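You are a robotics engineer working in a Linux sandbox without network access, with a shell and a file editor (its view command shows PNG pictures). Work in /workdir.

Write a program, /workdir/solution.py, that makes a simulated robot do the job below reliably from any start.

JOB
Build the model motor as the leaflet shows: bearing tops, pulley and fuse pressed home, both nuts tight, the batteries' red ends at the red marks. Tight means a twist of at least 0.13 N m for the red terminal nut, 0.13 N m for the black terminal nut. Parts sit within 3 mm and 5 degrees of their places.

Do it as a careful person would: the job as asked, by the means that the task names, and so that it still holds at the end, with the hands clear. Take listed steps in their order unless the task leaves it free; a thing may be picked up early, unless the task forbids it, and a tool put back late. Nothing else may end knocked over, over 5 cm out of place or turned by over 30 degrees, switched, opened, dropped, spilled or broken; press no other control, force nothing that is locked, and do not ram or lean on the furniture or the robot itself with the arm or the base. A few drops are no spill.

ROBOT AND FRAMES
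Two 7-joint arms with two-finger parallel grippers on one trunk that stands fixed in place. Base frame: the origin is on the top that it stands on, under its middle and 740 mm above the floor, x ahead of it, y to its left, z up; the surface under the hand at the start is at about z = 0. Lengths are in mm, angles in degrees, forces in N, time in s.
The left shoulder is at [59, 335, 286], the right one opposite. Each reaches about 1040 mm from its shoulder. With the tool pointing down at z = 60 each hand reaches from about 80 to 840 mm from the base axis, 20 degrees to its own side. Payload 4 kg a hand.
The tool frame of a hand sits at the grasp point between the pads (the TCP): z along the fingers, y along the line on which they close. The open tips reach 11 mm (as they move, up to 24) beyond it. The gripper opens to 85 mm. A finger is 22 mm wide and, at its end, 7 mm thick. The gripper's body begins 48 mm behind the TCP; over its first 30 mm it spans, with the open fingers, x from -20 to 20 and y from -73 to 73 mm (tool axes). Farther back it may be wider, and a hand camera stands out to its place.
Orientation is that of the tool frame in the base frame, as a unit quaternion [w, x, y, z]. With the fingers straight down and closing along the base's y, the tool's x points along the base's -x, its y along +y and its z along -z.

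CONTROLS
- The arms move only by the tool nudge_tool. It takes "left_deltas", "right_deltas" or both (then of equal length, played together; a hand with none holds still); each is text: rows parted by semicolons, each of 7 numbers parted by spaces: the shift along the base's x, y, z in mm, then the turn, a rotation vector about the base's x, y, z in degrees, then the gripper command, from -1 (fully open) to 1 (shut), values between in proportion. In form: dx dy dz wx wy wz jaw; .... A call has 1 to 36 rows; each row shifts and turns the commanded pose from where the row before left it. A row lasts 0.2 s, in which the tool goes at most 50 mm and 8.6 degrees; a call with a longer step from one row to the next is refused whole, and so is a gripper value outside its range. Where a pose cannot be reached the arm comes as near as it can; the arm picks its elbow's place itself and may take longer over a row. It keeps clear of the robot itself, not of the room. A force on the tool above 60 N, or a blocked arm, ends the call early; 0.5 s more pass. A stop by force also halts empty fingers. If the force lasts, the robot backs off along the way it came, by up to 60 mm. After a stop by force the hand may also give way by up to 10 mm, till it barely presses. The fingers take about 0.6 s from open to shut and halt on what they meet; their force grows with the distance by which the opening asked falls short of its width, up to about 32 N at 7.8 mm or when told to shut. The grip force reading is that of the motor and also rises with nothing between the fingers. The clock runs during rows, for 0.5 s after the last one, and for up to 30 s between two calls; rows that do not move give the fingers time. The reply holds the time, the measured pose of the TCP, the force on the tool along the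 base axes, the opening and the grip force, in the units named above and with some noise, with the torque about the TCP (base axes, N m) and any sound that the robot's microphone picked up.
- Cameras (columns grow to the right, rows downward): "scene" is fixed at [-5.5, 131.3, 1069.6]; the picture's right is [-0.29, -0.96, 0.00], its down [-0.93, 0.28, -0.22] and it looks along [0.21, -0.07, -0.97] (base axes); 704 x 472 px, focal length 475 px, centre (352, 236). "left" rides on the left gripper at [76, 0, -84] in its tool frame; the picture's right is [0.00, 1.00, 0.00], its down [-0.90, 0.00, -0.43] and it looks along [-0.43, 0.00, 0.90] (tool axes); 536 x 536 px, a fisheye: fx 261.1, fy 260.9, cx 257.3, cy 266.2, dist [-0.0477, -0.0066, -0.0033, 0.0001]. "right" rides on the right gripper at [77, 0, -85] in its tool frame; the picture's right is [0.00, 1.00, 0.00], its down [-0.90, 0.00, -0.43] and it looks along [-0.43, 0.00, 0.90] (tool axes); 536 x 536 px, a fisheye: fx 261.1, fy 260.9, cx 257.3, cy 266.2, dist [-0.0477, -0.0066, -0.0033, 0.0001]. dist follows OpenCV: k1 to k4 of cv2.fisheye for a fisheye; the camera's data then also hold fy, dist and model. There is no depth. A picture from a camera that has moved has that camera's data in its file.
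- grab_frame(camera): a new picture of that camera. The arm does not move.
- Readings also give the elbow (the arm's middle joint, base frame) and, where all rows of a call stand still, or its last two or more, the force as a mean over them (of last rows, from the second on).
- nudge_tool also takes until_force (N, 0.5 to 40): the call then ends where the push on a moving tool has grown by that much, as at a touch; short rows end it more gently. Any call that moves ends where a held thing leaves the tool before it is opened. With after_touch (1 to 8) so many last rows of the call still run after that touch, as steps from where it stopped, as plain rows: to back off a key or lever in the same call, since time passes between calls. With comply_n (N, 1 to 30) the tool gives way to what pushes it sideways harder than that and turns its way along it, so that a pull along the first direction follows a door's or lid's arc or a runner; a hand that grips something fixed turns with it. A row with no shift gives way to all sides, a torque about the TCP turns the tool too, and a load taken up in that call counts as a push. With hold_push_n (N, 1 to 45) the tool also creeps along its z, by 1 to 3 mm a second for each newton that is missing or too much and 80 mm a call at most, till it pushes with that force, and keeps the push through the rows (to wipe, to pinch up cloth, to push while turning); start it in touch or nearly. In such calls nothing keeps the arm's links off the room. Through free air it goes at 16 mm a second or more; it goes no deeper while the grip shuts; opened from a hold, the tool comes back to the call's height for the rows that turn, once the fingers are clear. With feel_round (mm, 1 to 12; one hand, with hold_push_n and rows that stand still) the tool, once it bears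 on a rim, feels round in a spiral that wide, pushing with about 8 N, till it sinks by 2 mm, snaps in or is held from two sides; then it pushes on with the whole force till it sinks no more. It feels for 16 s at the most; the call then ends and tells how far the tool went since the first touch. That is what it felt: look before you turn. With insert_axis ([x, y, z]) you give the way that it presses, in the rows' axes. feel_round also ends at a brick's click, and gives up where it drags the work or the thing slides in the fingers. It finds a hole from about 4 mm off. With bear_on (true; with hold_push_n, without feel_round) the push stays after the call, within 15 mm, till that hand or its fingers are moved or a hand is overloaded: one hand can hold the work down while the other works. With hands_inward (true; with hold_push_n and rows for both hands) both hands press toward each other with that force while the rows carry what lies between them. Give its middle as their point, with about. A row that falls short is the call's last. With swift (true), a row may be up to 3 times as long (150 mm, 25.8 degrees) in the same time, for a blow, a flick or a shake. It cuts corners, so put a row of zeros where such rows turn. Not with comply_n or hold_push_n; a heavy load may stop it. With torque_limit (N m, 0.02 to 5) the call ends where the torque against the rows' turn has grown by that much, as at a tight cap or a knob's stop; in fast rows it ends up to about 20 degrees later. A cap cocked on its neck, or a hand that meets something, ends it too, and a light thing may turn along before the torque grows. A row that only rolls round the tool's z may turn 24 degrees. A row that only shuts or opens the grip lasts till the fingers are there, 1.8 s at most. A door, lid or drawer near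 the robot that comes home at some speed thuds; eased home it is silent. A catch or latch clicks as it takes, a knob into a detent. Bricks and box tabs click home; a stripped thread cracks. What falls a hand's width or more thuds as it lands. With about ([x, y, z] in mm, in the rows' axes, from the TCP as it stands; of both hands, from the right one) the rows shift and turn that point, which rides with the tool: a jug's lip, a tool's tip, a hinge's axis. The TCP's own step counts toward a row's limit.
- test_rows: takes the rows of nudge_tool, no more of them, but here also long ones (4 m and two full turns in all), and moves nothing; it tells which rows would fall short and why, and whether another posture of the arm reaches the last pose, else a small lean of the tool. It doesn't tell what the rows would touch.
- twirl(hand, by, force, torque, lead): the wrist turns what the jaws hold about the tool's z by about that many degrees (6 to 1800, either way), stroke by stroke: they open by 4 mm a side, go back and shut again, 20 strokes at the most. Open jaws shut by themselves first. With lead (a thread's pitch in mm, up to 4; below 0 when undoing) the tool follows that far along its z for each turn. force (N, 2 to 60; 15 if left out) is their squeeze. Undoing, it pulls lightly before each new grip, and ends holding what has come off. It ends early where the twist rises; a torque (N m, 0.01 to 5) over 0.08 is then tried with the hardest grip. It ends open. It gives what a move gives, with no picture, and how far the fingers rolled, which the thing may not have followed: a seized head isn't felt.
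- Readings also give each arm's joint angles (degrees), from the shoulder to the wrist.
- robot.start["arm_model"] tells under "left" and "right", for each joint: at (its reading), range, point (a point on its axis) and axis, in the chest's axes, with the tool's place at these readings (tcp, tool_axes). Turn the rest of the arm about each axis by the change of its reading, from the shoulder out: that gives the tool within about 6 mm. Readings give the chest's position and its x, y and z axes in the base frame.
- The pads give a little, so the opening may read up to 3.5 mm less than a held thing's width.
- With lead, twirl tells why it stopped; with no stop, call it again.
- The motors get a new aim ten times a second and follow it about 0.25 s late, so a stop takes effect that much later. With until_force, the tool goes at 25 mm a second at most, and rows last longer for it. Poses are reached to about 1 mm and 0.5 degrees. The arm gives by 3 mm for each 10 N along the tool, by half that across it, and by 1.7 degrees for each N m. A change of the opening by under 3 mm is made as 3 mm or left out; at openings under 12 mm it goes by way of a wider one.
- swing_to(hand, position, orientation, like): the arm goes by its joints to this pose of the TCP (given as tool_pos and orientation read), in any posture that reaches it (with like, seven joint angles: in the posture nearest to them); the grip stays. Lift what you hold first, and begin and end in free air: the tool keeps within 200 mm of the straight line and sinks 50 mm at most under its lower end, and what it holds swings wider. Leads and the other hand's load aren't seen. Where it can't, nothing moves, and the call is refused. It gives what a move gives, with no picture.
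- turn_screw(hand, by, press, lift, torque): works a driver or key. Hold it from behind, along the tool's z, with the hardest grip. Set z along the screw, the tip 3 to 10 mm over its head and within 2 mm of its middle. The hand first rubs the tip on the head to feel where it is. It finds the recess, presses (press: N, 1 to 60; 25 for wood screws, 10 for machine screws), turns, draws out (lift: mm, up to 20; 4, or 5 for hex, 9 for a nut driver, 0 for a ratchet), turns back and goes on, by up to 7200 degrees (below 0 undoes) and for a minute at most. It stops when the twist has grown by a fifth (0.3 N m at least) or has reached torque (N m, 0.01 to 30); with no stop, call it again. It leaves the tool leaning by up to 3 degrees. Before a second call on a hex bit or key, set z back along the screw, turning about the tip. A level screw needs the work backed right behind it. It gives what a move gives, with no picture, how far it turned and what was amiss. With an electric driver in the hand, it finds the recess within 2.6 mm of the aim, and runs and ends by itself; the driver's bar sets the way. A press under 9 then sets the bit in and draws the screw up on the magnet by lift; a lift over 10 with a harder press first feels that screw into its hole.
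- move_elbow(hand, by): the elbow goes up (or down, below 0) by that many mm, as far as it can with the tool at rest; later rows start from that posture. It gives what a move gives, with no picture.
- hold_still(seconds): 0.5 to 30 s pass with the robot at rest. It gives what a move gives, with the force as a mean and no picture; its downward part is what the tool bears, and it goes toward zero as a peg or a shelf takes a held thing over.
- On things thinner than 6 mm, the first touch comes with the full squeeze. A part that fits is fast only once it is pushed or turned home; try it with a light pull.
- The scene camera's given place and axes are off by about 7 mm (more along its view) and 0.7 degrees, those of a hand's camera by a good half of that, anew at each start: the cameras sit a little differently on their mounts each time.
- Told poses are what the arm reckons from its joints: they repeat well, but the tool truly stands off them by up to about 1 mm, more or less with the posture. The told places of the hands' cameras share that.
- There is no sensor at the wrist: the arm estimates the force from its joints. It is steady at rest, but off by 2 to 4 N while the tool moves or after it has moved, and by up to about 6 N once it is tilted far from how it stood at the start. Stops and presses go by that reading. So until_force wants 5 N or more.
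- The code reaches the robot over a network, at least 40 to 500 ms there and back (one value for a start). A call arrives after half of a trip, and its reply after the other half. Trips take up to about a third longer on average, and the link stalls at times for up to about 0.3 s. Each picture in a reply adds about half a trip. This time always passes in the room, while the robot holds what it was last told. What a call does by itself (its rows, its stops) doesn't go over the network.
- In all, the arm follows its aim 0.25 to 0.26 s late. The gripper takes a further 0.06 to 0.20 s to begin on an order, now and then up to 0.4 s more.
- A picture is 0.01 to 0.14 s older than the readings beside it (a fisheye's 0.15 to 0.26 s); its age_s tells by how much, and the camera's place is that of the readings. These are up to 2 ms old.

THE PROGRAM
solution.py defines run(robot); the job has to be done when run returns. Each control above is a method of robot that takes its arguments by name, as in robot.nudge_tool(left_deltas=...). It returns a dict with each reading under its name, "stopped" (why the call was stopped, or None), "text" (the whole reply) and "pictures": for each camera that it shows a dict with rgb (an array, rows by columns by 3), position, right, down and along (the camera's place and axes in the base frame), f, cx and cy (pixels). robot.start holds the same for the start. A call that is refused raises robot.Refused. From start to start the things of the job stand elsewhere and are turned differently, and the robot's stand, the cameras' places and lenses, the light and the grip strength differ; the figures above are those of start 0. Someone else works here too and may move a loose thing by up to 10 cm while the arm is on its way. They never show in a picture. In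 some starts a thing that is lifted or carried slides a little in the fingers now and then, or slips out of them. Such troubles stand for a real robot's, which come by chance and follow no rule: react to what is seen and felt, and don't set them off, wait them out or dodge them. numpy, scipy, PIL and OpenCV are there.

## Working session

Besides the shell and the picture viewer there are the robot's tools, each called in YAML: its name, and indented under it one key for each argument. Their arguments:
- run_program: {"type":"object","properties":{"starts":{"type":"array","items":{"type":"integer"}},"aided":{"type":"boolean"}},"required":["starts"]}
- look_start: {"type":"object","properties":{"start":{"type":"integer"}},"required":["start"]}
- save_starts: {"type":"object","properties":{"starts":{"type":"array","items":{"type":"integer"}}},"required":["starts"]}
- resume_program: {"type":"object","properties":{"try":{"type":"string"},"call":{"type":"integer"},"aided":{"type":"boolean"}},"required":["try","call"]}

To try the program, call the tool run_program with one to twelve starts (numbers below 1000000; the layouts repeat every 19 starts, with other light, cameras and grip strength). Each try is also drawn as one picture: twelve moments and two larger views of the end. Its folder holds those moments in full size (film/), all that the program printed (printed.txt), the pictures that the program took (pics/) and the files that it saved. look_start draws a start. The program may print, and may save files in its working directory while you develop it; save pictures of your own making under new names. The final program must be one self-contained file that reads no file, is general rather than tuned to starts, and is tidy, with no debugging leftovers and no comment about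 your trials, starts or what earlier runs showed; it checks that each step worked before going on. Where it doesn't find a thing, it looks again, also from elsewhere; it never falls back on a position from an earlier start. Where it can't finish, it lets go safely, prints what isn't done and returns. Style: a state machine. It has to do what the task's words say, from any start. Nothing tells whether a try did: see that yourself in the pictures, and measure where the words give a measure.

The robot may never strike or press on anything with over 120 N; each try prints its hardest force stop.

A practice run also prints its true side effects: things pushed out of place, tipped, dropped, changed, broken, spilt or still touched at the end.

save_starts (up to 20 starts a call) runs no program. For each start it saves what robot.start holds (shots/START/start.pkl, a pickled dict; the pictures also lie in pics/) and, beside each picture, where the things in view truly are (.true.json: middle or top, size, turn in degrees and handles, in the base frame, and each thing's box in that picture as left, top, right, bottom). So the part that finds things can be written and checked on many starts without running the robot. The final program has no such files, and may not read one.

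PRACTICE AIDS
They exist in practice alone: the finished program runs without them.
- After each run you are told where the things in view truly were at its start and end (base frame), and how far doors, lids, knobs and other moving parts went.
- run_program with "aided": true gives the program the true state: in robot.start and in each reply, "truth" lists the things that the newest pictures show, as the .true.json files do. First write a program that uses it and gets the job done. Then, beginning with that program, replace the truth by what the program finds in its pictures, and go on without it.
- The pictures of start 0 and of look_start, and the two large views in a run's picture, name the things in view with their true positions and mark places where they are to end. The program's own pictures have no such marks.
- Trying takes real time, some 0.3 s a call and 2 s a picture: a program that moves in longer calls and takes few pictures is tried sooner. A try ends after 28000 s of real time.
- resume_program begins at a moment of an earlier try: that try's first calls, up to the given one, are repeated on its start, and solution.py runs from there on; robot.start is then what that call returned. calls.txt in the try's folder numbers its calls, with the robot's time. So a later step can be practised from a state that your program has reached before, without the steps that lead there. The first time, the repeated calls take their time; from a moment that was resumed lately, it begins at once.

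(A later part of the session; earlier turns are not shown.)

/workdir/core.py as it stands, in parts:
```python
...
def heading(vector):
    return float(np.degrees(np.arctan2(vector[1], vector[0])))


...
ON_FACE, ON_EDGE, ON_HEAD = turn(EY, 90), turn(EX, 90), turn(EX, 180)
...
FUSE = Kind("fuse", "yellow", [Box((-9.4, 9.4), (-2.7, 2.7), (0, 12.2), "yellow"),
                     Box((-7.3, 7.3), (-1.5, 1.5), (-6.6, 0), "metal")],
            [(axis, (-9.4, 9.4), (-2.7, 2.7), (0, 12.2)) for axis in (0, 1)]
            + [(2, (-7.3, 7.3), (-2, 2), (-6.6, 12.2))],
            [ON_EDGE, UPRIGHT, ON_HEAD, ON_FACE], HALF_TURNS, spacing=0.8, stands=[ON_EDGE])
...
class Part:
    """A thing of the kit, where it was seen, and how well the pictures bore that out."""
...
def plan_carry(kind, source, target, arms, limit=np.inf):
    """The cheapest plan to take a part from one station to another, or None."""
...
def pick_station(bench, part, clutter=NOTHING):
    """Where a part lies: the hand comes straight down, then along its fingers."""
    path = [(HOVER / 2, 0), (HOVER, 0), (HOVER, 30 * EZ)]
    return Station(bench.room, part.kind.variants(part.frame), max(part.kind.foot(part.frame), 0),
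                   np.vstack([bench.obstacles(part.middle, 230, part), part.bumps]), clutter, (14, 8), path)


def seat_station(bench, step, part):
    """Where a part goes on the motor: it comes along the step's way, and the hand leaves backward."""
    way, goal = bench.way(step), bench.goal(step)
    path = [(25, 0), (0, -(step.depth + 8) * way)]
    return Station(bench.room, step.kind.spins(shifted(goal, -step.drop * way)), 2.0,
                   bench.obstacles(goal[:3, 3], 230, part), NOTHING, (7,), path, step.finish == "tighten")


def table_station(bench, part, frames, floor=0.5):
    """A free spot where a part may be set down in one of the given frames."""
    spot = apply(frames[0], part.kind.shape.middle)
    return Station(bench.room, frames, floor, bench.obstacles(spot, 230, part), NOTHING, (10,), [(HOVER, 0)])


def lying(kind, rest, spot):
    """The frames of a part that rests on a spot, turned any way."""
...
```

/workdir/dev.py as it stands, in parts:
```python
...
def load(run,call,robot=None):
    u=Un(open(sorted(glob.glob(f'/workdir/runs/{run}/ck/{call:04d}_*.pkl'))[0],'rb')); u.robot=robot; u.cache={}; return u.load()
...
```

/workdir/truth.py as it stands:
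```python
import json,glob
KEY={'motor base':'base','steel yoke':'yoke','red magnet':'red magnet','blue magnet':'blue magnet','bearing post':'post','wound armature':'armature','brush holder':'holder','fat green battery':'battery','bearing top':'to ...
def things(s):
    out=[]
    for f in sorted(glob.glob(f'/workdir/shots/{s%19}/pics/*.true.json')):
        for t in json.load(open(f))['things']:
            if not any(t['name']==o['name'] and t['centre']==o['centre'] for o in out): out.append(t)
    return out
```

run_program:
  starts: [20,21,22,25,34,35,36,37]
  aided: true

```text
start 20: the program ran to its end; ended at 6074 s after 2544 calls; force stops 0; side effects: none; picture: runs/022_start20/film.png
truly, at the start (base frame, mm): motor base middle [270.0, 41.0, 34.0], turned 167.0 degrees; steel yoke middle [434.0, 219.0, 28.0], turned -90.0 degrees; red magnet middle [305.0, 206.0, 20.0], turned -69.0 degrees; blue magnet middle [389.0, 372.0, 20.0], turned -5.0 degrees; bearing post middle [478.0, 273.0, 31.0], turned 84.0 degrees; bearing post middle [392.0, -223.0, 31.0], turned -109.0 degrees; wound armature middle [443.0, -232.0, 29.0], turned -97.0 degrees; brush holder middle [283.0, -160.0, 29.0], turned -90.0 degrees; brush holder middle [290.0, -329.0, 29.0], turned -18.0 degrees; fat green battery middle [83.0, 217.0, 13.0], turned 107.0 degrees; fat green battery middle [148.0, 254.0, 13.0], turned -8.0 degrees; bearing top middle [339.0, 263.0, 11.0], turned 150.0 degrees; bearing top middle [394.0, -169.0, 11.0], turned -85.0 degrees; orange pulley middle [389.0, -318.0, 12.0], turned 75.0 degrees; red terminal nut middle [310.0, -275.0, 12.0], turned -90.0 degrees; black terminal nut middle [239.0, -246.0, 12.0], turned 160.0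 degrees
truly, at the end (base frame, mm): motor base middle [269.0, 44.0, 34.0], turned 168.0 degrees; steel yoke middle [286.0, 14.0, 37.0], turned -12.0 degrees; red magnet middle [280.0, -14.0, 58.0], turned -12.0 degrees; blue magnet middle [292.0, 41.0, 58.0], turned 168.0 degrees; bearing post middle [203.0, 32.0, 41.0], turned -13.0 degrees; bearing post middle [323.0, 5.0, 41.0], turned -13.0 degrees; wound armature middle [256.0, 20.0, 58.0], turned 162.0 degrees; brush holder middle [226.0, 0.0, 38.0], turned 168.0 degrees; brush holder middle [237.0, 51.0, 38.0], turned -12.0 degrees; fat green battery middle [83.0, 217.0, 13.0], turned 107.0 degrees; fat green battery middle [148.0, 254.0, 13.0], turned -8.0 degrees; bearing top middle [323.0, 5.0, 68.0], turned -13.0 degrees; bearing top middle [203.0, 32.0, 68.0], turned 167.0 degrees; orange pulley middle [186.0, 36.0, 58.0], turned 77.0 degrees; red terminal nut middle [224.0, -9.0, 69.0], turned 91.0 degrees; black terminal nut middle [240.0, 61.0, 69.0], turned 16.0 degrees
black side brush holder: there is no way to take the part
fuse: the left arm fell 89 mm short: stopped in row 1 (left hand): the held thing left the tool; the commanded pose is now the measured one
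fuse: the left arm fell 1 mm short: stopped in row 4 (left hand): the held thing left the tool; the commanded pose is now the measured one
fuse: the left arm fell 1 mm short: stopped in row 4 (left hand): the held thing left the tool; the commanded pose is now the measured one
fuse: the left arm fell 3 mm short: stopped (left hand): the held thing left the tool; the commanded pose is now the measured one
fuse: there is no way to take the part
fuse: there is no way to take the part
fuse: there is no way to take the part
fuse: there is no way to take the part
fuse: there is no way to take the part
fuse: there is no way to take the part
Not done: fuse, rear battery, front battery

start 21: the program ran to its end; ended at 1563 s after 754 calls; force stops 0; side effects: none; picture: runs/022_start21/film.png
truly, at the start (base frame, mm): motor base middle [209.0, 58.0, 34.0], turned -13.0 degrees; steel yoke middle [383.0, 278.0, 28.0], turned -90.0 degrees; red magnet middle [446.0, 462.0, 15.0], turned 175.0 degrees; blue magnet middle [270.0, 270.0, 20.0], turned 62.0 degrees; bearing post middle [357.0, 431.0, 31.0], turned 90.0 degrees; bearing post middle [329.0, -141.0, 31.0], turned 89.0 degrees; wound armature middle [393.0, -182.0, 29.0], turned -97.0 degrees; brush holder middle [233.0, -110.0, 29.0], turned -90.0 degrees; brush holder middle [233.0, -165.0, 29.0], turned -90.0 degrees; fat green battery middle [225.0, 375.0, 18.0], turned -90.0 degrees; fat green battery middle [68.0, 239.0, 13.0], turned 158.0 degrees; bearing top middle [301.0, 353.0, 11.0], turned -48.0 degrees; bearing top middle [281.0, -190.0, 11.0], turned 79.0 degrees; orange pulley middle [307.0, -252.0, 12.0], turned 21.0 degrees; red terminal nut middle [257.0, -301.0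, 7.0], turned 93.0 degrees; black terminal nut middle [45.0, -228.0, 7.0], turned -8.0 degrees
truly, at the end (base frame, mm): motor base middle [209.0, 58.0, 34.0], turned -13.0 degrees; steel yoke middle [191.0, 89.0, 37.0], turned 167.0 degrees; red magnet middle [198.0, 117.0, 58.0], turned 167.0 degrees; blue magnet middle [185.0, 62.0, 58.0], turned -13.0 degrees; bearing post middle [276.0, 69.0, 41.0], turned -13.0 degrees; bearing post middle [154.0, 98.0, 41.0], turned -13.0 degrees; wound armature middle [222.0, 82.0, 58.0], turned -20.0 degrees; brush holder middle [240.0, 50.0, 38.0], turned 166.0 degrees; brush holder middle [252.0, 102.0, 38.0], turned -13.0 degrees; fat green battery middle [225.0, 375.0, 18.0], turned -90.0 degrees; fat green battery middle [68.0, 239.0, 13.0], turned 158.0 degrees; bearing top middle [276.0, 69.0, 68.0], turned 167.0 degrees; bearing top middle [154.0, 98.0, 68.0], turned 167.0 degrees; orange pulley middle [293.0, 66.0, 58.0], turned 77.0 degrees; red terminal nut middle [258.0, -323.0, 7.0], turned 97.0 degrees; black terminal nut middle [45.0, -228.0, 7.0], turned -8.0 degrees
red nut: the fingers did not close on the part
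red nut: the fingers did not close on the part
red nut: the fingers did not close on the part
red nut: the fingers did not close on the part
red nut: the fingers did not close on the part
red nut: the fingers did not close on the part
red nut: the fingers did not close on the part
red nut: the fingers did not close on the part
red nut: the fingers did not close on the part
red nut: the fingers did not close on the part
Not done: red nut, black nut, fuse, rear battery, front battery

start 22: the program ran to its end; ended at 2276 s after 1029 calls; force stops 0; side effects: none; picture: runs/022_start22/film.png
truly, at the start (base frame, mm): motor base middle [336.0, -259.0, 34.0], turned -10.0 degrees; steel yoke middle [433.0, -72.0, 28.0], turned -90.0 degrees; red magnet middle [462.0, -14.0, 20.0], turned 11.0 degrees; blue magnet middle [471.0, 77.0, 20.0], turned -151.0 degrees; bearing post middle [292.0, -8.0, 31.0], turned -81.0 degrees; bearing post middle [385.0, -396.0, 26.0], turned -67.0 degrees; wound armature middle [443.0, -532.0, 29.0], turned -97.0 degrees; brush holder middle [283.0, -460.0, 29.0], turned -90.0 degrees; brush holder middle [283.0, -515.0, 29.0], turned -90.0 degrees; fat green battery middle [127.0, -105.0, 13.0], turned -71.0 degrees; fat green battery middle [275.0, -62.0, 18.0], turned -90.0 degrees; bearing top middle [314.0, -64.0, 11.0], turned 19.0 degrees; bearing top middle [374.0, -540.0, 11.0], turned -134.0 degrees; orange pulley middle [363.0, -617.0, 12.0], turned -23.0 degrees; red terminal nut middle [310.0, -575.0, 12.0], turned -90.0 degrees; black terminal nut middle [91.0, -570.0, 7.0], turned -168.0 degrees
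truly, at the end (base frame, mm): motor base middle [335.0, -258.0, 34.0], turned -12.0 degrees; steel yoke middle [317.0, -227.0, 37.0], turned 168.0 degrees; red magnet middle [323.0, -200.0, 58.0], turned -12.0 degrees; blue magnet middle [312.0, -255.0, 58.0], turned -12.0 degrees; bearing post middle [280.0, -220.0, 41.0], turned 168.0 degrees; bearing post middle [401.0, -245.0, 41.0], turned 168.0 degrees; wound armature middle [348.0, -234.0, 58.0], turned -20.0 degrees; brush holder middle [366.0, -265.0, 38.0], turned 169.0 degrees; brush holder middle [377.0, -213.0, 38.0], turned -11.0 degrees; fat green battery middle [320.0, -309.0, 27.0], turned -12.0 degrees; fat green battery middle [258.0, -295.0, 27.0], turned -12.0 degrees; bearing top middle [280.0, -220.0, 68.0], turned -12.0 degrees; bearing top middle [401.0, -245.0, 68.0], turned 168.0 degrees; orange pulley middle [419.0, -248.0, 58.0], turned -102.0 degrees; red terminal nut middle [379.0, -204.0, 69.0], turned 76.0 degrees; black terminal nut middle [365.0, -274.0, 69.0], turned -98.0 degrees
front bearing top: the fingers did not close on the part
front bearing top: the part is not where it was
red nut: the right arm fell 212 mm short: stopped (right hand): the held thing left the tool; the commanded pose is now the measured one
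The motor is built.

start 25: the program ran to its end; ended at 2716 s after 1127 calls; force stops 0; side effects: none; picture: runs/022_start25/film.png
truly, at the start (base frame, mm): motor base middle [219.0, -5.0, 34.0], turned -30.0 degrees; steel yoke middle [383.0, 178.0, 28.0], turned -90.0 degrees; red magnet middle [390.0, 295.0, 20.0], turned 96.0 degrees; blue magnet middle [424.0, 273.0, 20.0], turned 79.0 degrees; bearing post middle [251.0, 286.0, 31.0], turned 163.0 degrees; bearing post middle [334.0, -95.0, 7.0], turned -100.0 degrees; wound armature middle [393.0, -282.0, 29.0], turned -82.0 degrees; brush holder middle [233.0, -210.0, 29.0], turned -90.0 degrees; brush holder middle [350.0, -396.0, 24.0], turned 132.0 degrees; fat green battery middle [67.0, 170.0, 13.0], turned 179.0 degrees; fat green battery middle [43.0, 231.0, 13.0], turned 44.0 degrees; bearing top middle [277.0, 234.0, 11.0], turned 132.0 degrees; bearing top middle [297.0, -262.0, 11.0], turned -90.0 degrees; orange pulley middle [325.0, -335.0, 12.0], turned -90.0 degrees; red terminal nut middle [255.0, -377.0, 12.0], turned 68.0 degrees; black terminal nut middle [210.0, -431.0, 9.0], turned 144.0 degrees
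truly, at the end (base frame, mm): motor base middle [218.0, -3.0, 34.0], turned -30.0 degrees; steel yoke middle [210.0, 31.0, 37.0], turned 150.0 degrees; red magnet middle [224.0, 55.0, 58.0], turned 150.0 degrees; blue magnet middle [197.0, 7.0, 58.0], turned -30.0 degrees; bearing post middle [178.0, 50.0, 41.0], turned 150.0 degrees; bearing post middle [285.0, -12.0, 41.0], turned -30.0 degrees; wound armature middle [238.0, 15.0, 58.0], turned -30.0 degrees; brush holder middle [272.0, 26.0, 38.0], turned -30.0 degrees; brush holder middle [246.0, -20.0, 38.0], turned 149.0 degrees; fat green battery middle [134.0, -14.0, 27.0], turned -30.0 degrees; fat green battery middle [187.0, -47.0, 27.0], turned -30.0 degrees; bearing top middle [178.0, 50.0, 68.0], turned 150.0 degrees; bearing top middle [285.0, -12.0, 68.0], turned -30.0 degrees; orange pulley middle [300.0, -21.0, 58.0], turned 60.0 degrees; red terminal nut middle [277.0, 34.0, 69.0], turned 129.0 degrees; black terminal nut middle [241.0, -28.0, 69.0], turned -123.0 degrees
black nut: the right arm fell 69 mm short: stopped in row 5 (right hand): the arm was blocked (upper arm on something outside); the commanded pose is now the measured one
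black nut: there is no free way for the left arm
fuse: the part would not go in
The motor is built.

start 34: the program ran to its end; ended at 2302 s after 976 calls; force stops 0; side effects: none; picture: runs/022_start34/film.png
truly, at the start (base frame, mm): motor base middle [280.0, 38.0, 34.0], turned -96.0 degrees; steel yoke middle [383.0, 228.0, 28.0], turned -90.0 degrees; red magnet middle [376.0, 279.0, 20.0], turned -119.0 degrees; blue magnet middle [340.0, 305.0, 20.0], turned -88.0 degrees; bearing post middle [297.0, 220.0, 32.0], turned -90.0 degrees; bearing post middle [349.0, -208.0, 31.0], turned -161.0 degrees; wound armature middle [393.0, -232.0, 29.0], turned -98.0 degrees; brush holder middle [233.0, -160.0, 29.0], turned -90.0 degrees; brush holder middle [282.0, -272.0, 29.0], turned -3.0 degrees; fat green battery middle [186.0, 334.0, 18.0], turned -104.0 degrees; fat green battery middle [111.0, 237.0, 13.0], turned -71.0 degrees; bearing top middle [273.0, 260.0, 11.0], turned -31.0 degrees; bearing top middle [296.0, -231.0, 11.0], turned -105.0 degrees; orange pulley middle [325.0, -285.0, 12.0], turned -90.0 degrees; red terminal nut middle [284.0, -282.0, 12.0], turned -95.0 degrees; black terminal nut middle [236.0, -282.0, 12.0], turned 37.0 degrees
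truly, at the end (base frame, mm): motor base middle [278.0, 37.0, 34.0], turned -96.0 degrees; steel yoke middle [307.0, 59.0, 37.0], turned 84.0 degrees; red magnet middle [334.0, 56.0, 58.0], turned -96.0 degrees; blue magnet middle [279.0, 62.0, 58.0], turned -96.0 degrees; bearing post middle [310.0, 96.0, 41.0], turned -95.0 degrees; bearing post middle [298.0, -27.0, 41.0], turned -95.0 degrees; wound armature middle [303.0, 28.0, 58.0], turned -101.0 degrees; brush holder middle [275.0, 6.0, 38.0], turned 84.0 degrees; brush holder middle [327.0, 0.0, 38.0], turned -95.0 degrees; fat green battery middle [231.0, 110.0, 27.0], turned -96.0 degrees; fat green battery middle [227.0, 47.0, 27.0], turned -95.0 degrees; bearing top middle [310.0, 96.0, 68.0], turned 85.0 degrees; bearing top middle [298.0, -27.0, 68.0], turned -95.0 degrees; orange pulley middle [296.0, -45.0, 58.0], turned -6.0 degrees; red terminal nut middle [337.0, -1.0, 69.0], turned 71.0 degrees; black terminal nut middle [265.0, 6.0, 69.0], turned -17.0 degrees
red nut: the part has not been found
The motor is built.

start 35: the program ran to its end; ended at 2254 s after 911 calls; force stops 0; side effects: none; picture: runs/022_start35/film.png
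truly, at the start (base frame, mm): motor base middle [288.0, -87.0, 34.0], turned -157.0 degrees; steel yoke middle [433.0, 128.0, 28.0], turned -90.0 degrees; red magnet middle [417.0, 68.0, 15.0], turned -154.0 degrees; blue magnet middle [474.0, 235.0, 20.0], turned 149.0 degrees; bearing post middle [436.0, 280.0, 31.0], turned 120.0 degrees; bearing post middle [371.0, -325.0, 31.0], turned -148.0 degrees; wound armature middle [443.0, -332.0, 29.0], turned -98.0 degrees; brush holder middle [283.0, -260.0, 29.0], turned -90.0 degrees; brush holder middle [284.0, -315.0, 29.0], turned -90.0 degrees; fat green battery middle [101.0, 191.0, 13.0], turned -107.0 degrees; fat green battery middle [170.0, 83.0, 13.0], turned 72.0 degrees; bearing top middle [358.0, 158.0, 11.0], turned -31.0 degrees; bearing top middle [337.0, -339.0, 11.0], turned -2.0 degrees; orange pulley middle [389.0, -408.0, 12.0], turned 44.0 degrees; red terminal nut middle [340.0, -409.0, 12.0], turned -137.0 degrees; black terminal nut middle [236.0, -368.0, 12.0], turned 117.0 degrees
truly, at the end (base frame, mm): motor base middle [285.0, -85.0, 34.0], turned -158.0 degrees; steel yoke middle [317.0, -100.0, 37.0], turned 22.0 degrees; red magnet middle [327.0, -126.0, 58.0], turned 22.0 degrees; blue magnet middle [306.0, -74.0, 58.0], turned -158.0 degrees; bearing post middle [352.0, -86.0, 41.0], turned -158.0 degrees; bearing post middle [237.0, -132.0, 41.0], turned -158.0 degrees; wound armature middle [288.0, -111.0, 58.0], turned -155.0 degrees; brush holder middle [275.0, -146.0, 38.0], turned -159.0 degrees; brush holder middle [255.0, -96.0, 38.0], turned 19.0 degrees; fat green battery middle [270.0, -33.0, 27.0], turned -159.0 degrees; fat green battery middle [330.0,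 -12.0, 27.0], turned -159.0 degrees; bearing top middle [352.0, -86.0, 68.0], turned -158.0 degrees; bearing top middle [237.0, -132.0, 68.0], turned -158.0 degrees; orange pulley middle [220.0, -138.0, 58.0], turned -68.0 degrees; red terminal nut middle [278.0, -154.0, 69.0], turned -32.0 degrees; black terminal nut middle [252.0, -87.0, 69.0], turned -101.0 degrees
The motor is built.

start 36: the program ran to its end; ended at 2332 s after 1030 calls; force stops 0; side effects: none; picture: runs/022_start36/film.png
truly, at the start (base frame, mm): motor base middle [218.0, 10.0, 34.0], turned 4.0 degrees; steel yoke middle [383.0, 178.0, 28.0], turned -90.0 degrees; red magnet middle [400.0, 221.0, 20.0], turned -7.0 degrees; blue magnet middle [281.0, 309.0, 20.0], turned 92.0 degrees; bearing post middle [242.0, 331.0, 31.0], turned 100.0 degrees; bearing post middle [313.0, -105.0, 16.0], turned 25.0 degrees; wound armature middle [393.0, -282.0, 29.0], turned -98.0 degrees; brush holder middle [253.0, -364.0, 29.0], turned -107.0 degrees; brush holder middle [234.0, -265.0, 29.0], turned -90.0 degrees; fat green battery middle [191.0, 175.0, 18.0], turned -74.0 degrees; fat green battery middle [72.0, 189.0, 13.0], turned -57.0 degrees; bearing top middle [254.0, 174.0, 11.0], turned 39.0 degrees; bearing top middle [334.0, -272.0, 11.0], turned -159.0 degrees; orange pulley middle [311.0, -367.0, 12.0], turned -95.0 degrees; red terminal nut middle [286.0, -325.0, 12.0], turned 89.0 degrees; black terminal nut middle [197.0, -299.0, 12.0], turned -23.0 degrees
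truly, at the end (base frame, mm): motor base middle [217.0, 12.0, 34.0], turned 5.0 degrees; steel yoke middle [191.0, 36.0, 37.0], turned -175.0 degrees; blue magnet middle [194.0, 8.0, 58.0], turned -175.0 degrees; bearing post middle [153.0, 32.0, 41.0], turned -175.0 degrees; bearing post middle [277.0, 43.0, 41.0], turned 5.0 degrees; wound armature middle [222.0, 38.0, 58.0], turned 3.0 degrees; fat green battery middle [191.0, 175.0, 18.0], turned -74.0 degrees; fat green battery middle [72.0, 189.0, 13.0], turned -57.0 degrees; bearing top middle [153.0, 32.0, 68.0], turned -175.0 degrees; bearing top middle [277.0, 43.0, 68.0], turned -176.0 degrees; orange pulley middle [294.0, 44.0, 58.0], turned -85.0 degrees; red terminal nut middle [244.0, 76.0, 69.0], turned 120.0 degrees; yellow fuse middle [278.0, -36.0, 25.0], turned -175.0 degrees; green parts tray middle [305.0, -280.0, 17.0], turned -90.0 degrees; motor leaflet middle [557.0, -78.0, 133.0], turned -88.0 degrees; yellow duster middle [278.0, -543.0, 16.0], its own corners [[365.0, -501.0, 1.0], [384.0, -581.0, 13.0], [173.0, -554.0, 1.0], [233.0, -471.0, 2.0]], 30% lying open
fuse: the base is not to be seen
fuse: the part would not go in
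fuse: the part is not where it was
fuse: the fingers did not close on the part
fuse: the part is not where it was
fuse: the left arm fell 0 mm short: stopped in row 4 (left hand): the held thing left the tool; the commanded pose is now the measured one
fuse: the left arm fell 83 mm short: None
fuse: the left arm fell 70 mm short: None
fuse: the left arm fell 60 mm short: None
fuse: the left arm fell 48 mm short: None
Not done: rear battery, front battery

start 37: the program ran to its end; ended at 2386 s after 958 calls; force stops 0; side effects: none; picture: runs/022_start37/film.png
truly, at the start (base frame, mm): motor base middle [266.0, 45.0, 34.0], turned 155.0 degrees; steel yoke middle [435.0, 242.0, 28.0], turned 66.0 degrees; red magnet middle [395.0, 381.0, 20.0], turned 43.0 degrees; blue magnet middle [313.0, 355.0, 20.0], turned -31.0 degrees; bearing post middle [467.0, 345.0, 31.0], turned 95.0 degrees; bearing post middle [392.0, -152.0, 31.0], turned -45.0 degrees; wound armature middle [443.0, -232.0, 29.0], turned -90.0 degrees; brush holder middle [283.0, -160.0, 29.0], turned -90.0 degrees; brush holder middle [295.0, -295.0, 29.0], turned 110.0 degrees; fat green battery middle [123.0, 226.0, 13.0], turned 29.0 degrees; fat green battery middle [257.0, 283.0, 18.0], turned -17.0 degrees; bearing top middle [347.0, 273.0, 11.0], turned -90.0 degrees; bearing top middle [347.0, -212.0, 11.0], turned -90.0 degrees; orange pulley middle [375.0, -285.0, 12.0], turned -90.0 degrees; red terminal nut middle [294.0, -379.0, 9.0], turned -24.0 degrees; black terminal nut middle [58.0, -244.0, 7.0], turned -150.0 degrees
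truly, at the end (base frame, mm): motor base middle [263.0, 46.0, 34.0], turned 155.0 degrees; steel yoke middle [274.0, 12.0, 37.0], turned 154.0 degrees; red magnet middle [262.0, -13.0, 58.0], turned 154.0 degrees; blue magnet middle [286.0, 37.0, 58.0], turned -25.0 degrees; bearing post middle [196.0, 49.0, 41.0], turned 155.0 degrees; bearing post middle [308.0, -4.0, 41.0], turned 154.0 degrees; wound armature middle [245.0, 26.0, 58.0], turned 153.0 degrees; brush holder middle [235.0, 60.0, 38.0], turned -26.0 degrees; brush holder middle [212.0, 13.0, 38.0], turned 154.0 degrees; fat green battery middle [291.0, 92.0, 27.0], turned 155.0 degrees; fat green battery middle [347.0, 65.0, 27.0], turned 154.0 degrees; bearing top middle [196.0, 49.0, 68.0], turned -25.0 degrees; bearing top middle [308.0, -4.0, 68.0], turned -26.0 degrees; orange pulley middle [180.0, 58.0, 58.0], turned -116.0 degrees; red terminal nut middle [207.0, 4.0, 69.0], turned -10.0 degrees; black terminal nut middle [238.0, 69.0, 69.0], turned 82.0 degrees
fuse: the right arm fell 25 mm short: None
fuse: the right arm fell 18 mm short: None
The motor is built.
```

```bash
cd /workdir && sort -k4 -n tmp/mem.txt | tail -2; cat > sl <<'EOF'
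#!/bin/bash
# sl run step [extra-exclude] : log from the first sight of a step
n=$(grep -m1 "== sight $2" runs/$1/log.txt | sed -E 's/^\[([0-9]+).*/\1/'); ./lg $1 $n 99999 "== (sight|prepare|approach|choose|carry|insert|recover|take)|steady|base 0\.[5-9]|stop |first|stock|T part${3:+|$3}"
EOF
chmod +x sl; ./sl 022_start20 fuse 'refind|== |hold|inhand' | head -120
```

```text
17:58:06 Mem: 3984 2481 719 13 1034 1503 1.83 2.85 2.13 2/167 6044 13 15 317 15 302 15 348 15 294 15 297 15 335 15 342 15 273
17:57:46 Mem: 3984 2491 670 13 1073 1493 2.56 3.05 2.18 2/167 6034 13 15 317 15 302 15 348 15 294 15 297 15 335 15 342 15 273
697 check black nut [(0.74, 0.1), (0.76, 0.9), (0.76, 0.7)] [ 0. 0. -0.1]
706 plan left 2.27 18.8 33 [0, 0] [ 1.7 -22.7 2.8] STAGE
716 touched [-0.9 -0.1 2. ] 6.10 4.91
718 closed 19.5 18.79 [-0.8 0. 1.1]
720 grasp 0.79 [-1. -0.23 -0. ]
727 set 0.15
740 plan left 2.23 18.8 33 [0, 0] [ -0. -22.7 2.8] STAGE
750 touched [-0.5 -0.1 2. ] 6.13 -0.00
752 closed 19.5 18.79 [-0.3 -0.3 1.2]
754 grasp 0.66 [-0.22 -0.13 0. ]
761 set 0.31
774 plan left 2.23 18.8 33 [0, 0] [ -0. -22.7 2.8] STAGE
784 touched [-0.5 -0.9 2.2] 6.31 -0.27
786 closed 19.5 18.79 [-0.3 -1.2 1. ]
788 grasp 0.76 [-0.49 -0.14 -0. ]
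795 set 0.07
808 plan left 2.23 18.8 33 [0, 0] [ -0. -22.7 2.8] STAGE
818 touched [-0. -0.4 2. ] 6.08 0.06
820 closed 19.5 18.79 [ 0.3 -0.6 1.1]
822 grasp 0.74 [-0.11 -0.14 0. ]
829 set 0.28
842 plan left 2.23 18.8 33 [0, 0] [ -0. -22.7 2.8] STAGE
852 touched [0.5 0.2 2.1] 6.23 -0.09
854 closed 19.5 18.79 [0.3 0.1 1.2]
856 grasp 0.74 [-0.07 -0.16 0. ]
863 set 0.26
876 plan left 2.23 18.8 33 [0, 0] [ -0. -22.7 2.8] STAGE
886 touched [ 0.4 -0.3 1.9] 6.07 -0.01
888 closed 19.5 18.79 [ 0.1 -0.6 0.9]
890 grasp 0.77 [-1.23 -0.11 -0.01]
897 set -0.11
910 plan left 2.23 18.8 33 [0, 0] [ -0. -22.7 2.8] STAGE
920 touched [-0.8 0.2 2.1] 6.22 -0.10
922 closed 19.5 18.79 [-1.1 0.2 1.1]
924 grasp 0.87 [-0.45 -0.17 -0. ]
931 set 0.14
944 plan left 2.23 18.8 33 [0, 0] [ -0. -22.7 2.8] STAGE
954 touched [ 0. -0.2 2.1] 6.19 -0.18
956 closed 19.5 18.79 [ 0.1 -0.2 0.8]
958 grasp 0.77 [-0.62 -0.12 -0. ]
965 set 14.19
978 plan left 2.23 18.8 33 [0, 0] [ -0. -22.7 2.8] STAGE
988 touched [-0.3 0.1 2.1] 6.21 -0.08
990 closed 19.5 18.79 [-0.7 -0.2 0.9]
992 grasp 0.75 [-0.32 -0.17 -0. ]
999 set -0.07
1012 plan left 2.23 18.8 33 [0, 0] [ -0. -22.7 2.8] STAGE
1022 touched [-0.2 -0.8 1.9] 5.95 0.21
1024 closed 19.5 18.79 [-0.3 -0.5 1.3]
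1026 grasp 0.75 [-0.52 -0.13 -0. ]
1033 set 0.09
1046 plan left 2.23 18.8 33 [0, 0] [ -0. -22.7 2.8] STAGE
1056 touched [-0.3 -0.2 2. ] 6.08 -0.10
1058 closed 19.5 18.79 [-0.2 -0.3 0.9]
1060 grasp 0.76 [-0.49 -0.11 -0.01]
1067 set -0.03
1080 plan left 2.23 18.8 33 [0, 0] [ -0. -22.7 2.8] STAGE
1090 touched [-0.1 0.3 2. ] 6.08 -0.00
1092 closed 19.5 18.79 [-0. 0.2 1.1]
1094 grasp 0.74 [-0.02 -0.14 -0. ]
1096 TROUBLE the left arm fell 89 mm short: stopped in row 1 (left hand): the held thing left the tool; the commanded pose is now the measured one
1122 plan left 2.23 18.8 33 [0, 0] [ -0. -22.7 2.8] STAGE
1132 touched [-0.3 0.3 2. ] 6.05 0.06
1134 closed 19.5 18.79 [-0.3 0.2 1. ]
1136 grasp 0.72 [-0.11 -0.17 0. ]
1143 set 0.11
1156 plan left 2.23 18.8 33 [0, 0] [ -0. -22.7 2.8] STAGE
1166 touched [-0.3 -0.4 2.1] 6.19 -0.09
1168 closed 19.5 18.79 [-0.3 -0.1 1.2]
1170 grasp 0.73 [-0.27 -0.19 -0. ]
1177 set 0.03
1190 plan left 2.23 18.8 33 [0, 0] [ -0. -22.7 2.8] STAGE
1200 touched [-0.3 0.5 2. ] 5.99 -0.04
1202 closed 19.5 18.79 [-0.2 0.1 1. ]
1204 grasp 0.74 [-0.24 -0.18 -0. ]
1211 set -0.00
1224 plan left 2.23 18.8 33 [0, 0] [ -0. -22.7 2.8] STAGE
1234 touched [-0.1 -0.2 2.1] 6.16 -0.07
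1236 closed 19.5 18.79 [-0.2 -0.4 1.1]
1238 grasp 0.76 [-0.29 -0.17 -0. ]
1245 set 0.11
1258 plan left 2.23 18.8 33 [0, 0] [ -0. -22.7 2.8] STAGE
1268 touched [ 0.3 -0.4 2.2] 6.35 -0.20
1270 closed 19.5 18.79 [ 0.3 -0.5 1. ]
1272 grasp 0.79 [-0.21 -0.15 -0. ]
1279 set -0.11
1292 plan left 2.23 18.8 33 [0, 0] [ -0. -22.7 2.8] STAGE
1302 touched [-0.1 -0.6 2. ] 6.05 -0.03
1304 closed 19.5 18.79 [-0. 0.4 1.1]
1306 grasp 0.83 [-0.18 -0.16 -0. ]
1313 set 0.32
1326 plan left 2.23 18.8 33 [0, 0] [ -0. -22.7 2.8] STAGE
1336 touched [-0.3 0.4 2.1] 6.17 -0.13
1338 closed 19.5 18.79 [0.1 0.3 1. ]
1340 grasp 0.75 [-0.12 -0.16 -0. ]
1347 set 0.19
1360 plan left 2.23 18.8 33 [0, 0] [ -0. -22.7 2.8] STAGE
1370 touched [0.5 0.3 1.9] 5.98 0.06
1372 closed 19.5 18.79 [0.3 0.1 1.1]
1374 grasp 0.85 [-0.5 -0.16 -0. ]
1381 set -0.07
1394 plan left 2.23 18.8 33 [0, 0] [ -0. -22.7 2.8] STAGE
1405 touched [-0.1 -0.7 1.9] 5.92 0.06
1407 closed 19.5 18.79 [-0. -0.5 1. ]
1409 grasp 0.77 [-0.53 -0.14 -0. ]
1416 set 0.20
1429 plan left 2.23 18.8 33 [0, 0] [ -0. -22.7 2.8] STAGE
1439 touched [-0.4 -0.1 2.1] 6.14 -0.09
1441 closed 19.5 18.79 [-0.5 -0. 1.2]
1443 grasp 0.71 [-0.12 -0.13 0. ]
1450 set 0.09
1463 plan left 2.23 18.8 33 [0, 0] [ -0. -22.7 2.8] STAGE
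1473 touched [0.2 0.1 1.9] 6.03 -0.00
1475 closed 19.5 18.79 [ 0.1 -0. 0.9]
1477 grasp 0.83 [-0.25 -0.17 -0.01]
1484 set -0.13
1497 plan left 2.23 18.8 33 [0, 0] [ -0. -22.7 2.8] STAGE
1507 touched [-0.2 -0.7 1.8] 5.84 0.21
1509 closed 19.5 18.79 [-0.1 -0.6 1.2]
1511 grasp 0.73 [-0.49 -0.12 -0. ]
```

```bash
cd /workdir && ./lg 022_start20 697 775 '== |base 0|hold|inhand' | head -70; ./lg 022_start20 2400 2600 '== |base 0|hold|inhand|stop |first' | tail -22
```

```text
697 check black nut [(0.74, 0.1), (0.76, 0.9), (0.76, 0.7)] [ 0. 0. -0.1]
706 refind (0.84, ([456.1, 376.3, 8.5]), ([1.4, 2.6]), 5.7)
706 steady [(0.75, 5.6), (0.86, 5.1)]
706 first 0.0 None
706 stop [0. 1. 0.] [429. -49. 0.] 5.45
706 stop [0. 1. 0.] [429. -49. 0.] 5.48
706 stop [0. 1. 0.] [168. -82. 0.] 5.32
706 stop [0. 1. 0.] [168. -82. 0.] 5.46
706 stop [0. 1. 0.] [450. 113. 0.] 5.24
706 stop [0. 1. 0.] [450. 113. 0.] 5.38
706 first 6.04 2.27
706 first 6.12 None
706 first 6.18 None
706 first 6.25 None
706 first 6.26 None
706 first 6.28 None
706 plan left 2.27 18.8 33 [0, 0] [ 1.7 -22.7 2.8] STAGE
712 refind (0.82, ([456.1, 376.2, 8.3]), ([0.5, 2.4]), 5.4)
712 steady [(0.74, 5.4), (0.86, 5.1)]
716 touched [-0.9 -0.1 2. ] 6.10 4.91
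718 closed 19.5 18.79 [-0.8 0. 1.1]
720 grasp 0.79 [-1. -0.23 -0. ]
727 set 0.15
740 refind (1.01, ([449.5, 113.1, 3.8]), ([1.5, 1.5]), 1.0)
740 steady [(0.73, 0.8), (0.82, 0.1), (0.58, 4.9)]
740 first 0.0 None
740 stop [0. 1. 0.] [429. -49. 0.] 5.45
740 stop [0. 1. 0.] [429. -49. 0.] 5.48
740 stop [0. 1. 0.] [168. -82. 0.] 5.32
740 stop [0. 1. 0.] [168. -82. 0.] 5.46
740 stop [0. 1. 0.] [450. 113. 0.] 5.24
740 stop [0. 1. 0.] [450. 113. 0.] 5.38
740 first 7.04 2.23
740 first 7.12 None
740 first 7.18 None
740 first 7.25 None
740 first 7.26 None
740 first 7.28 None
740 plan left 2.23 18.8 33 [0, 0] [ -0. -22.7 2.8] STAGE
746 refind (1.01, ([449.5, 113.1, 3.8]), ([1. , 1.5]), 1.0)
746 steady [(0.71, 1.2), (0.77, 0.2), (0.61, 4.9)]
750 touched [-0.5 -0.1 2. ] 6.13 -0.00
752 closed 19.5 18.79 [-0.3 -0.3 1.2]
754 grasp 0.66 [-0.22 -0.13 0. ]
761 set 0.31
774 refind (0.99, ([449.6, 112.1, 3.7]), ([1. , 1.8]), 0.8)
774 steady [(0.69, 0.7), (0.79, 0.1), (0.53, 4.9)]
774 first 0.0 None
774 stop [0. 1. 0.] [429. -49. 0.] 5.45
774 stop [0. 1. 0.] [429. -49. 0.] 5.48
774 stop [0. 1. 0.] [168. -82. 0.] 5.32
774 stop [0. 1. 0.] [168. -82. 0.] 5.46
774 stop [0. 1. 0.] [450. 113. 0.] 5.24
774 stop [0. 1. 0.] [450. 113. 0.] 5.38
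774 first 8.04 2.23
774 first 8.12 None
774 first 8.18 None
774 first 8.25 None
774 first 8.26 None
774 first 8.28 None
774 plan left 2.23 18.8 33 [0, 0] [ -0. -22.7 2.8] STAGE
2492 steady [(0.59, 1.6), (0.62, 0.1), (0.48, 4.9)]
2492 TROUBLE there is no way to take the part
2493 stock [] []
2502 refind (0.57, ([459. , 129.1, 12.1]), ([2.6, 1.1]), 2.5)
2502 steady [(0.55, 2.6), (0.55, 0.1), (0.52, 4.9)]
2502 TROUBLE there is no way to take the part
2503 stock [] []
2512 refind (0.53, ([459.1, 129.4, 11.1]), ([1. , 2.4]), 1.5)
2512 steady [(0.57, 1.5), (0.64, 0.1), (0.48, 4.9)]
2512 TROUBLE there is no way to take the part
2513 stock [] []
2522 refind (0.57, ([459.1, 129.1, 11.6]), ([2.1, 1.5]), 1.9)
2522 steady [(0.56, 1.9), (0.58, 0.0), (0.5, 4.9)]
2522 TROUBLE there is no way to take the part
2523 stock [] []
2532 refind (0.58, ([459. , 129.3, 11.6]), ([2.2, 1. ]), 2.0)
2532 steady [(0.56, 2.0), (0.57, 0.0), (0.49, 4.9)]
2532 TROUBLE there is no way to take the part
2533 stock [] []
2542 refind (0.55, ([458.7, 129.3, 11.9]), ([2.6, 0.7]), 2.4)
2542 steady [(0.55, 2.4), (0.54, 0.1), (0.53, 4.9)]
2542 TROUBLE there is no way to take the part
```

```bash
cd /workdir && cat > tmp/q1.py <<'EOF'
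from off import *
import dev
job,name=dev.load('022_start20',740); b=job.bench; part=job.part; print(name,np.round(part.frame,2))
seat=seat_station(b,job.step,part)
spot=np.array([450,113,0.])
for f in lying(FUSE,ON_EDGE,spot)[:24]:
    p=plan_carry(FUSE,table_station(b,part,[f@a for a in FUSE.alike]),seat,job.arms)
    q=Part(FUSE,f); b.loose[b.loose.index(part)]=q; part=q
    r=plan_carry(FUSE,pick_station(b,part),seat,job.arms)
    print(round(heading(f[:3,2])),p and (p.arm.name,round(p.cost,2)),r and round(r.cost,2))
EOF
./py tmp/q1.py; ./sl 022_start21 'red nut' | head -40
```

```text
prepare [[  0.86  -0.    -0.51 450.97]
 [  0.51   0.     0.86 110.7 ]
 [ -0.    -1.     0.     2.78]
 [  0.     0.     0.     1.  ]]
-90 ('right', np.float64(5.82)) 5.73
-75 None None
-60 None None
-45 None None
-30 None None
-15 None None
0 None None
15 None None
30 None None
45 None None
60 None None
75 None None
90 None None
105 None None
120 None None
135 ('right', np.float64(5.24)) 5.15
150 ('right', np.float64(5.57)) 5.41
165 ('right', np.float64(5.38)) 5.2
180 ('right', np.float64(6.21)) 6.16
-165 None None
-150 None None
-135 None None
-120 ('right', np.float64(5.56)) 5.43
-105 ('right', np.float64(5.44)) 5.51
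570 check black side brush holder [(0.74, 0.6), (0.61, 3.3), (0.76, 1.4)] [-0.5 0. 0.1]
574 refind (0.85, ([ 257.4, -300.2, 8.2]), ([1. , 1.6]), 0.9)
574 plan left 3.5 18.6 33 [0, 0] [-0. 0. 28.4] 
580 refind (0.87, ([ 257. , -300.6, 6.9]), ([0.6, 1.1]), -0.4)
580 == pick red nut
584 closed 20.7 18.6 [ 1. -0.2 -0.4]
586 TROUBLE the fingers did not close on the part
592 refind (0.83, ([ 258.1, -301.5, 7.9]), ([1.2, 3.4]), 0.4)
592 plan left 3.51 18.6 33 [0, 0] [-0. 0. 28.4] 
598 refind (0.86, ([ 257.9, -301.5, 7.6]), ([0.8, 2.6]), 0.1)
598 == pick red nut
602 closed 23.9 18.6 [ 0.4 -0.1 -0. ]
604 TROUBLE the fingers did not close on the part
610 refind (0.86, ([ 258.1, -304.5, 7.7]), ([2.6, 1.7]), 0.3)
610 plan left 3.52 18.6 33 [0, 0] [-0. 0. 28.4] 
616 refind (0.87, ([ 258. , -304.5, 7.2]), ([0.3, 1.6]), -0.2)
616 == pick red nut
620 closed 23.9 18.6 [ 0.6 -0.4 -0.2]
622 TROUBLE the fingers did not close on the part
628 refind (0.83, ([ 258.2, -306.4, 7.3]), ([1.5, 2.6]), -0.1)
628 plan left 3.53 18.6 33 [0, 0] [-0. 0. 28.4] 
634 refind (0.85, ([ 258.3, -306.8, 7.4]), ([0.2, 0.5]), 0.2)
634 == pick red nut
638 closed 23.9 18.6 [ 0.1 0.1 -0.2]
640 TROUBLE the fingers did not close on the part
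646 refind (0.86, ([ 258.4, -309.8, 8.4]), ([2.9, 2.7]), 0.9)
646 plan left 3.55 18.6 33 [0, 0] [-0. 0. 28.4] 
653 refind (0.87, ([ 258.2, -309.8, 7.3]), ([0.5, 1.8]), -0.1)
653 == pick red nut
657 closed 24.9 18.6 [-0. -1. -0.]
659 TROUBLE the fingers did not close on the part
665 refind (0.89, ([ 258.4, -312.5, 8.2]), ([2.7, 0.3]), 0.9)
665 plan left 3.56 18.6 33 [0, 0] [-0. 0. 28.4] 
671 refind (0.88, ([ 257.9, -312.3, 5.9]), ([1.4, 0.3]), -1.4)
671 == pick red nut
675 closed 23.9 18.6 [-0.3 -0.1 -0.5]
677 TROUBLE the fingers did not close on the part
683 refind (0.86, ([ 258.6, -314.8, 7.7]), ([2.4, 1.9]), 0.3)
683 plan left 3.58 18.6 33 [0, 0] [-0. 0. 28.4] 
689 refind (0.87, ([ 258.2, -314.8, 6. ]), ([1.4, 1.1]), -1.3)
```

```bash
cd /workdir && ./sl 022_start36 fuse | head -100
```

```text
710 check black nut [(0.62, 0.2), (0.66, 1.3), (0.67, 1.6)] [-0.2 0.1 0. ]
719 refind (0.88, ([381.4, 294.1, 8.1]), ([0.6, 1.2]), 5.1)
719 plan left 2.27 18.8 33 [0, 0] [ 0. 22.7 7.7] STAGE
726 refind (0.88, ([381.4, 294.1, 8.1]), ([0.3, 2. ]), 5.1)
726 == pick fuse
730 touched [-0.5 0.4 2.1] 6.12 5.01
732 closed 18.7 18.8 [-0.5 0.4 1.2]
734 grasp 0.78 [-0.99 -0.08 -0.01]
735 == set_down fuse
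739 hold 0.79 0.19 0.27 0.26 0.24 0.06 0.03 -0.0
741 set 0.17
749 refind (0.97, ([389.4, -87.9, 4.4]), ([1.6, 4.5]), 1.3)
749 plan left 5.32 18.8 33 [52, 38] [ 0. -21.5 21.6] 
756 refind (0.98, ([389.5, -88.1, 4.3]), ([3.4, 1.3]), 1.4)
756 == pick fuse
760 touched [-1.7 0.5 0.6] 5.70 0.54
762 closed 19.1 18.8 [-0.9 0.6 -0. ]
764 grasp 0.76 [ 0.75 -0.11 0.01]
770 hold 0.70 0.30 0.30 0.30 0.29 0.27 0.39 0.1
774 hold 0.75 0.42 0.33 0.33 0.13 0.32 0.47 0.1
774 base 0.49 [ 0.41 -0.5 0.28] 1.2
774 base 0.49 [ 0.47 -0.56 0.32] 1.3
774 TROUBLE the base is not to be seen
775 == set_down fuse
778 hold 0.92 0.94 0.94 0.17 0.13 0.08 0.07 0.0
780 set 1.76
789 refind (1.01, ([386.6, 44.1, 4.9]), ([1.8, 3.5]), 2.0)
789 plan left 5.21 18.8 33 [60, 30] [ 0. -19.7 22.6] 
796 refind (1.01, ([386.7, 44. , 3.8]), ([4. , 1.1]), 1.0)
796 plan left 5.33 18.8 33 [60, 30] [ 0. -20.1 23.2] 
801 refind (1.02, ([386.7, 44. , 3.8]), ([0.9, 0.4]), 1.1)
801 == pick fuse
805 touched [-1.6 0.5 0.4] 6.10 0.21
807 closed 18.7 18.8 [-0.6 0.2 -0.2]
809 grasp 0.73 [-0.18 -0.14 -0.01]
815 hold 0.90 0.32 0.38 0.37 0.20 0.19 0.44 -0.0
818 hold 0.89 0.36 0.25 0.28 0.31 0.30 0.32 -0.0
819 lined [ 0.47 -0.75 0.16]
822 hold 0.63 0.40 0.02 0.01 0.05 0.05 0.71 14.2
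822 short -8.7 of 6.6 [-0.14 -0.12]
823 TROUBLE the part would not go in
824 == set_down fuse
828 hold 0.28 0.26 0.26 0.25 0.01 0.07 0.09 0.0
830 set 0.66
844 refind (0.39, ([378.1, 30.4, 2.7]), ([ 21.6, 166.8]), -0.5)
844 TROUBLE the part is not where it was
865 refind (0.9, ([379.1, 31.4, 4. ]), ([0.5, 3.4]), 0.8)
865 plan left 5.29 18.8 33 [52, 37] [ 0. -21.5 21.6] 
872 refind (0.87, ([379.3, 31.5, 4. ]), ([3.8, 0.5]), 1.2)
872 plan left 5.61 18.8 33 [52, 37] [ 0. -21.4 24. ] 
877 refind (0.89, ([379.1, 31.4, 3.4]), ([0.6, 1.9]), 0.5)
877 == pick fuse
881 touched [-1. 0.6 0.5] 3.82 0.18
883 closed 0.0 18.8 [ 0.1 0.6 -0.2]
885 TROUBLE the fingers did not close on the part
892 refind (0.0, ([379.4, 31.3, 2.9]), ([0.3, 0.2]), 0.1)
892 TROUBLE the part is not where it was
917 refind (0.86, ([353.1, -40.2, 3.9]), ([1.2, 3. ]), 1.2)
917 plan left 2.27 18.8 33 [0, 0] [ -1.7 -22.7 2.8] STAGE
923 refind (0.86, ([353.1, -40.2, 3.9]), ([1.2, 0.4]), 1.2)
923 == pick fuse
927 touched [-0.3 0.5 2.1] 6.18 -0.08
929 closed 19.4 18.79 [-0.1 -0.1 0.7]
931 grasp 0.79 [-0.07 -0.07 -0. ]
932 == set_down fuse
933 HEARD thud
933 TROUBLE the left arm fell 0 mm short: stopped in row 4 (left hand): the held thing left the tool; the commanded pose is now the measured one
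958 refind (0.76, ([ 405.6, -107.3, 4.3]), ([0.6, 2.1]), 1.4)
958 plan left 2.33 18.8 33 [0, 0] [ 0. 22.7 6.1] STAGE
964 refind (0.76, ([ 405.6, -107.3, 4.3]), ([1.5, 1.3]), 1.4)
964 == pick fuse
968 touched [ 0.5 -0.2 1.9] 5.90 0.26
970 closed 19.1 18.8 [ 0.4 -0.2 1. ]
972 grasp 0.56 [0.4 0.09 0. ]
973 == set_down fuse
977 hold 0.71 0.14 0.08 0.06 0.24 0.23 0.22 -0.1
979 set 0.15
988 refind (0.92, ([ 258.7, -118.6, 5.5]), ([2.5, 5.6]), 2.4)
988 plan left 5.44 18.8 33 [45, 45] [ 0. -23. 20.2] 
995 refind (1.0, ([ 258.5, -118.7, 3.4]), ([4.4, 0.9]), 0.6)
995 plan left 5.44 18.8 33 [45, 45] [ 0. -23. 20.2] 
1000 refind (0.99, ([ 258.3, -118.6, 2.4]), ([0.6, 1.9]), -0.4)
1000 == pick fuse
1004 touched [-1.4 0.1 0.2] 4.26 0.23
1006 closed 18.7 18.8 [-0.6 -0. -0.2]
1008 grasp 0.81 [ 0.59 -0.02 0.01]
1013 hold 0.74 0.30 0.15 0.19 0.32 0.32 0.30 -0.1
1016 hold 0.76 0.24 0.41 0.29 0.18 0.56 0.55 -0.1
1017 lined [ 0.33 -0.48 -1.21]
1020 hold 0.75 0.12 0.03 0.03 0.02 0.01 0.50 -0.1
1020 short 5.8 of 6.6 [0.23 0.13]
1021 HEARD snap
1023 hold 0.01 0.59 0.02 0.03 0.03 0.07 0.10 2.3
1023 short -3.1 of 6.6 [ 0.42 -1.6 ]
1025 == verify fuse
1026 TROUBLE the left arm fell 83 mm short: None
1027 TROUBLE the left arm fell 70 mm short: None
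1028 TROUBLE the left arm fell 60 mm short: None
1029 TROUBLE the left arm fell 48 mm short: None
1029 == finish fuse
```

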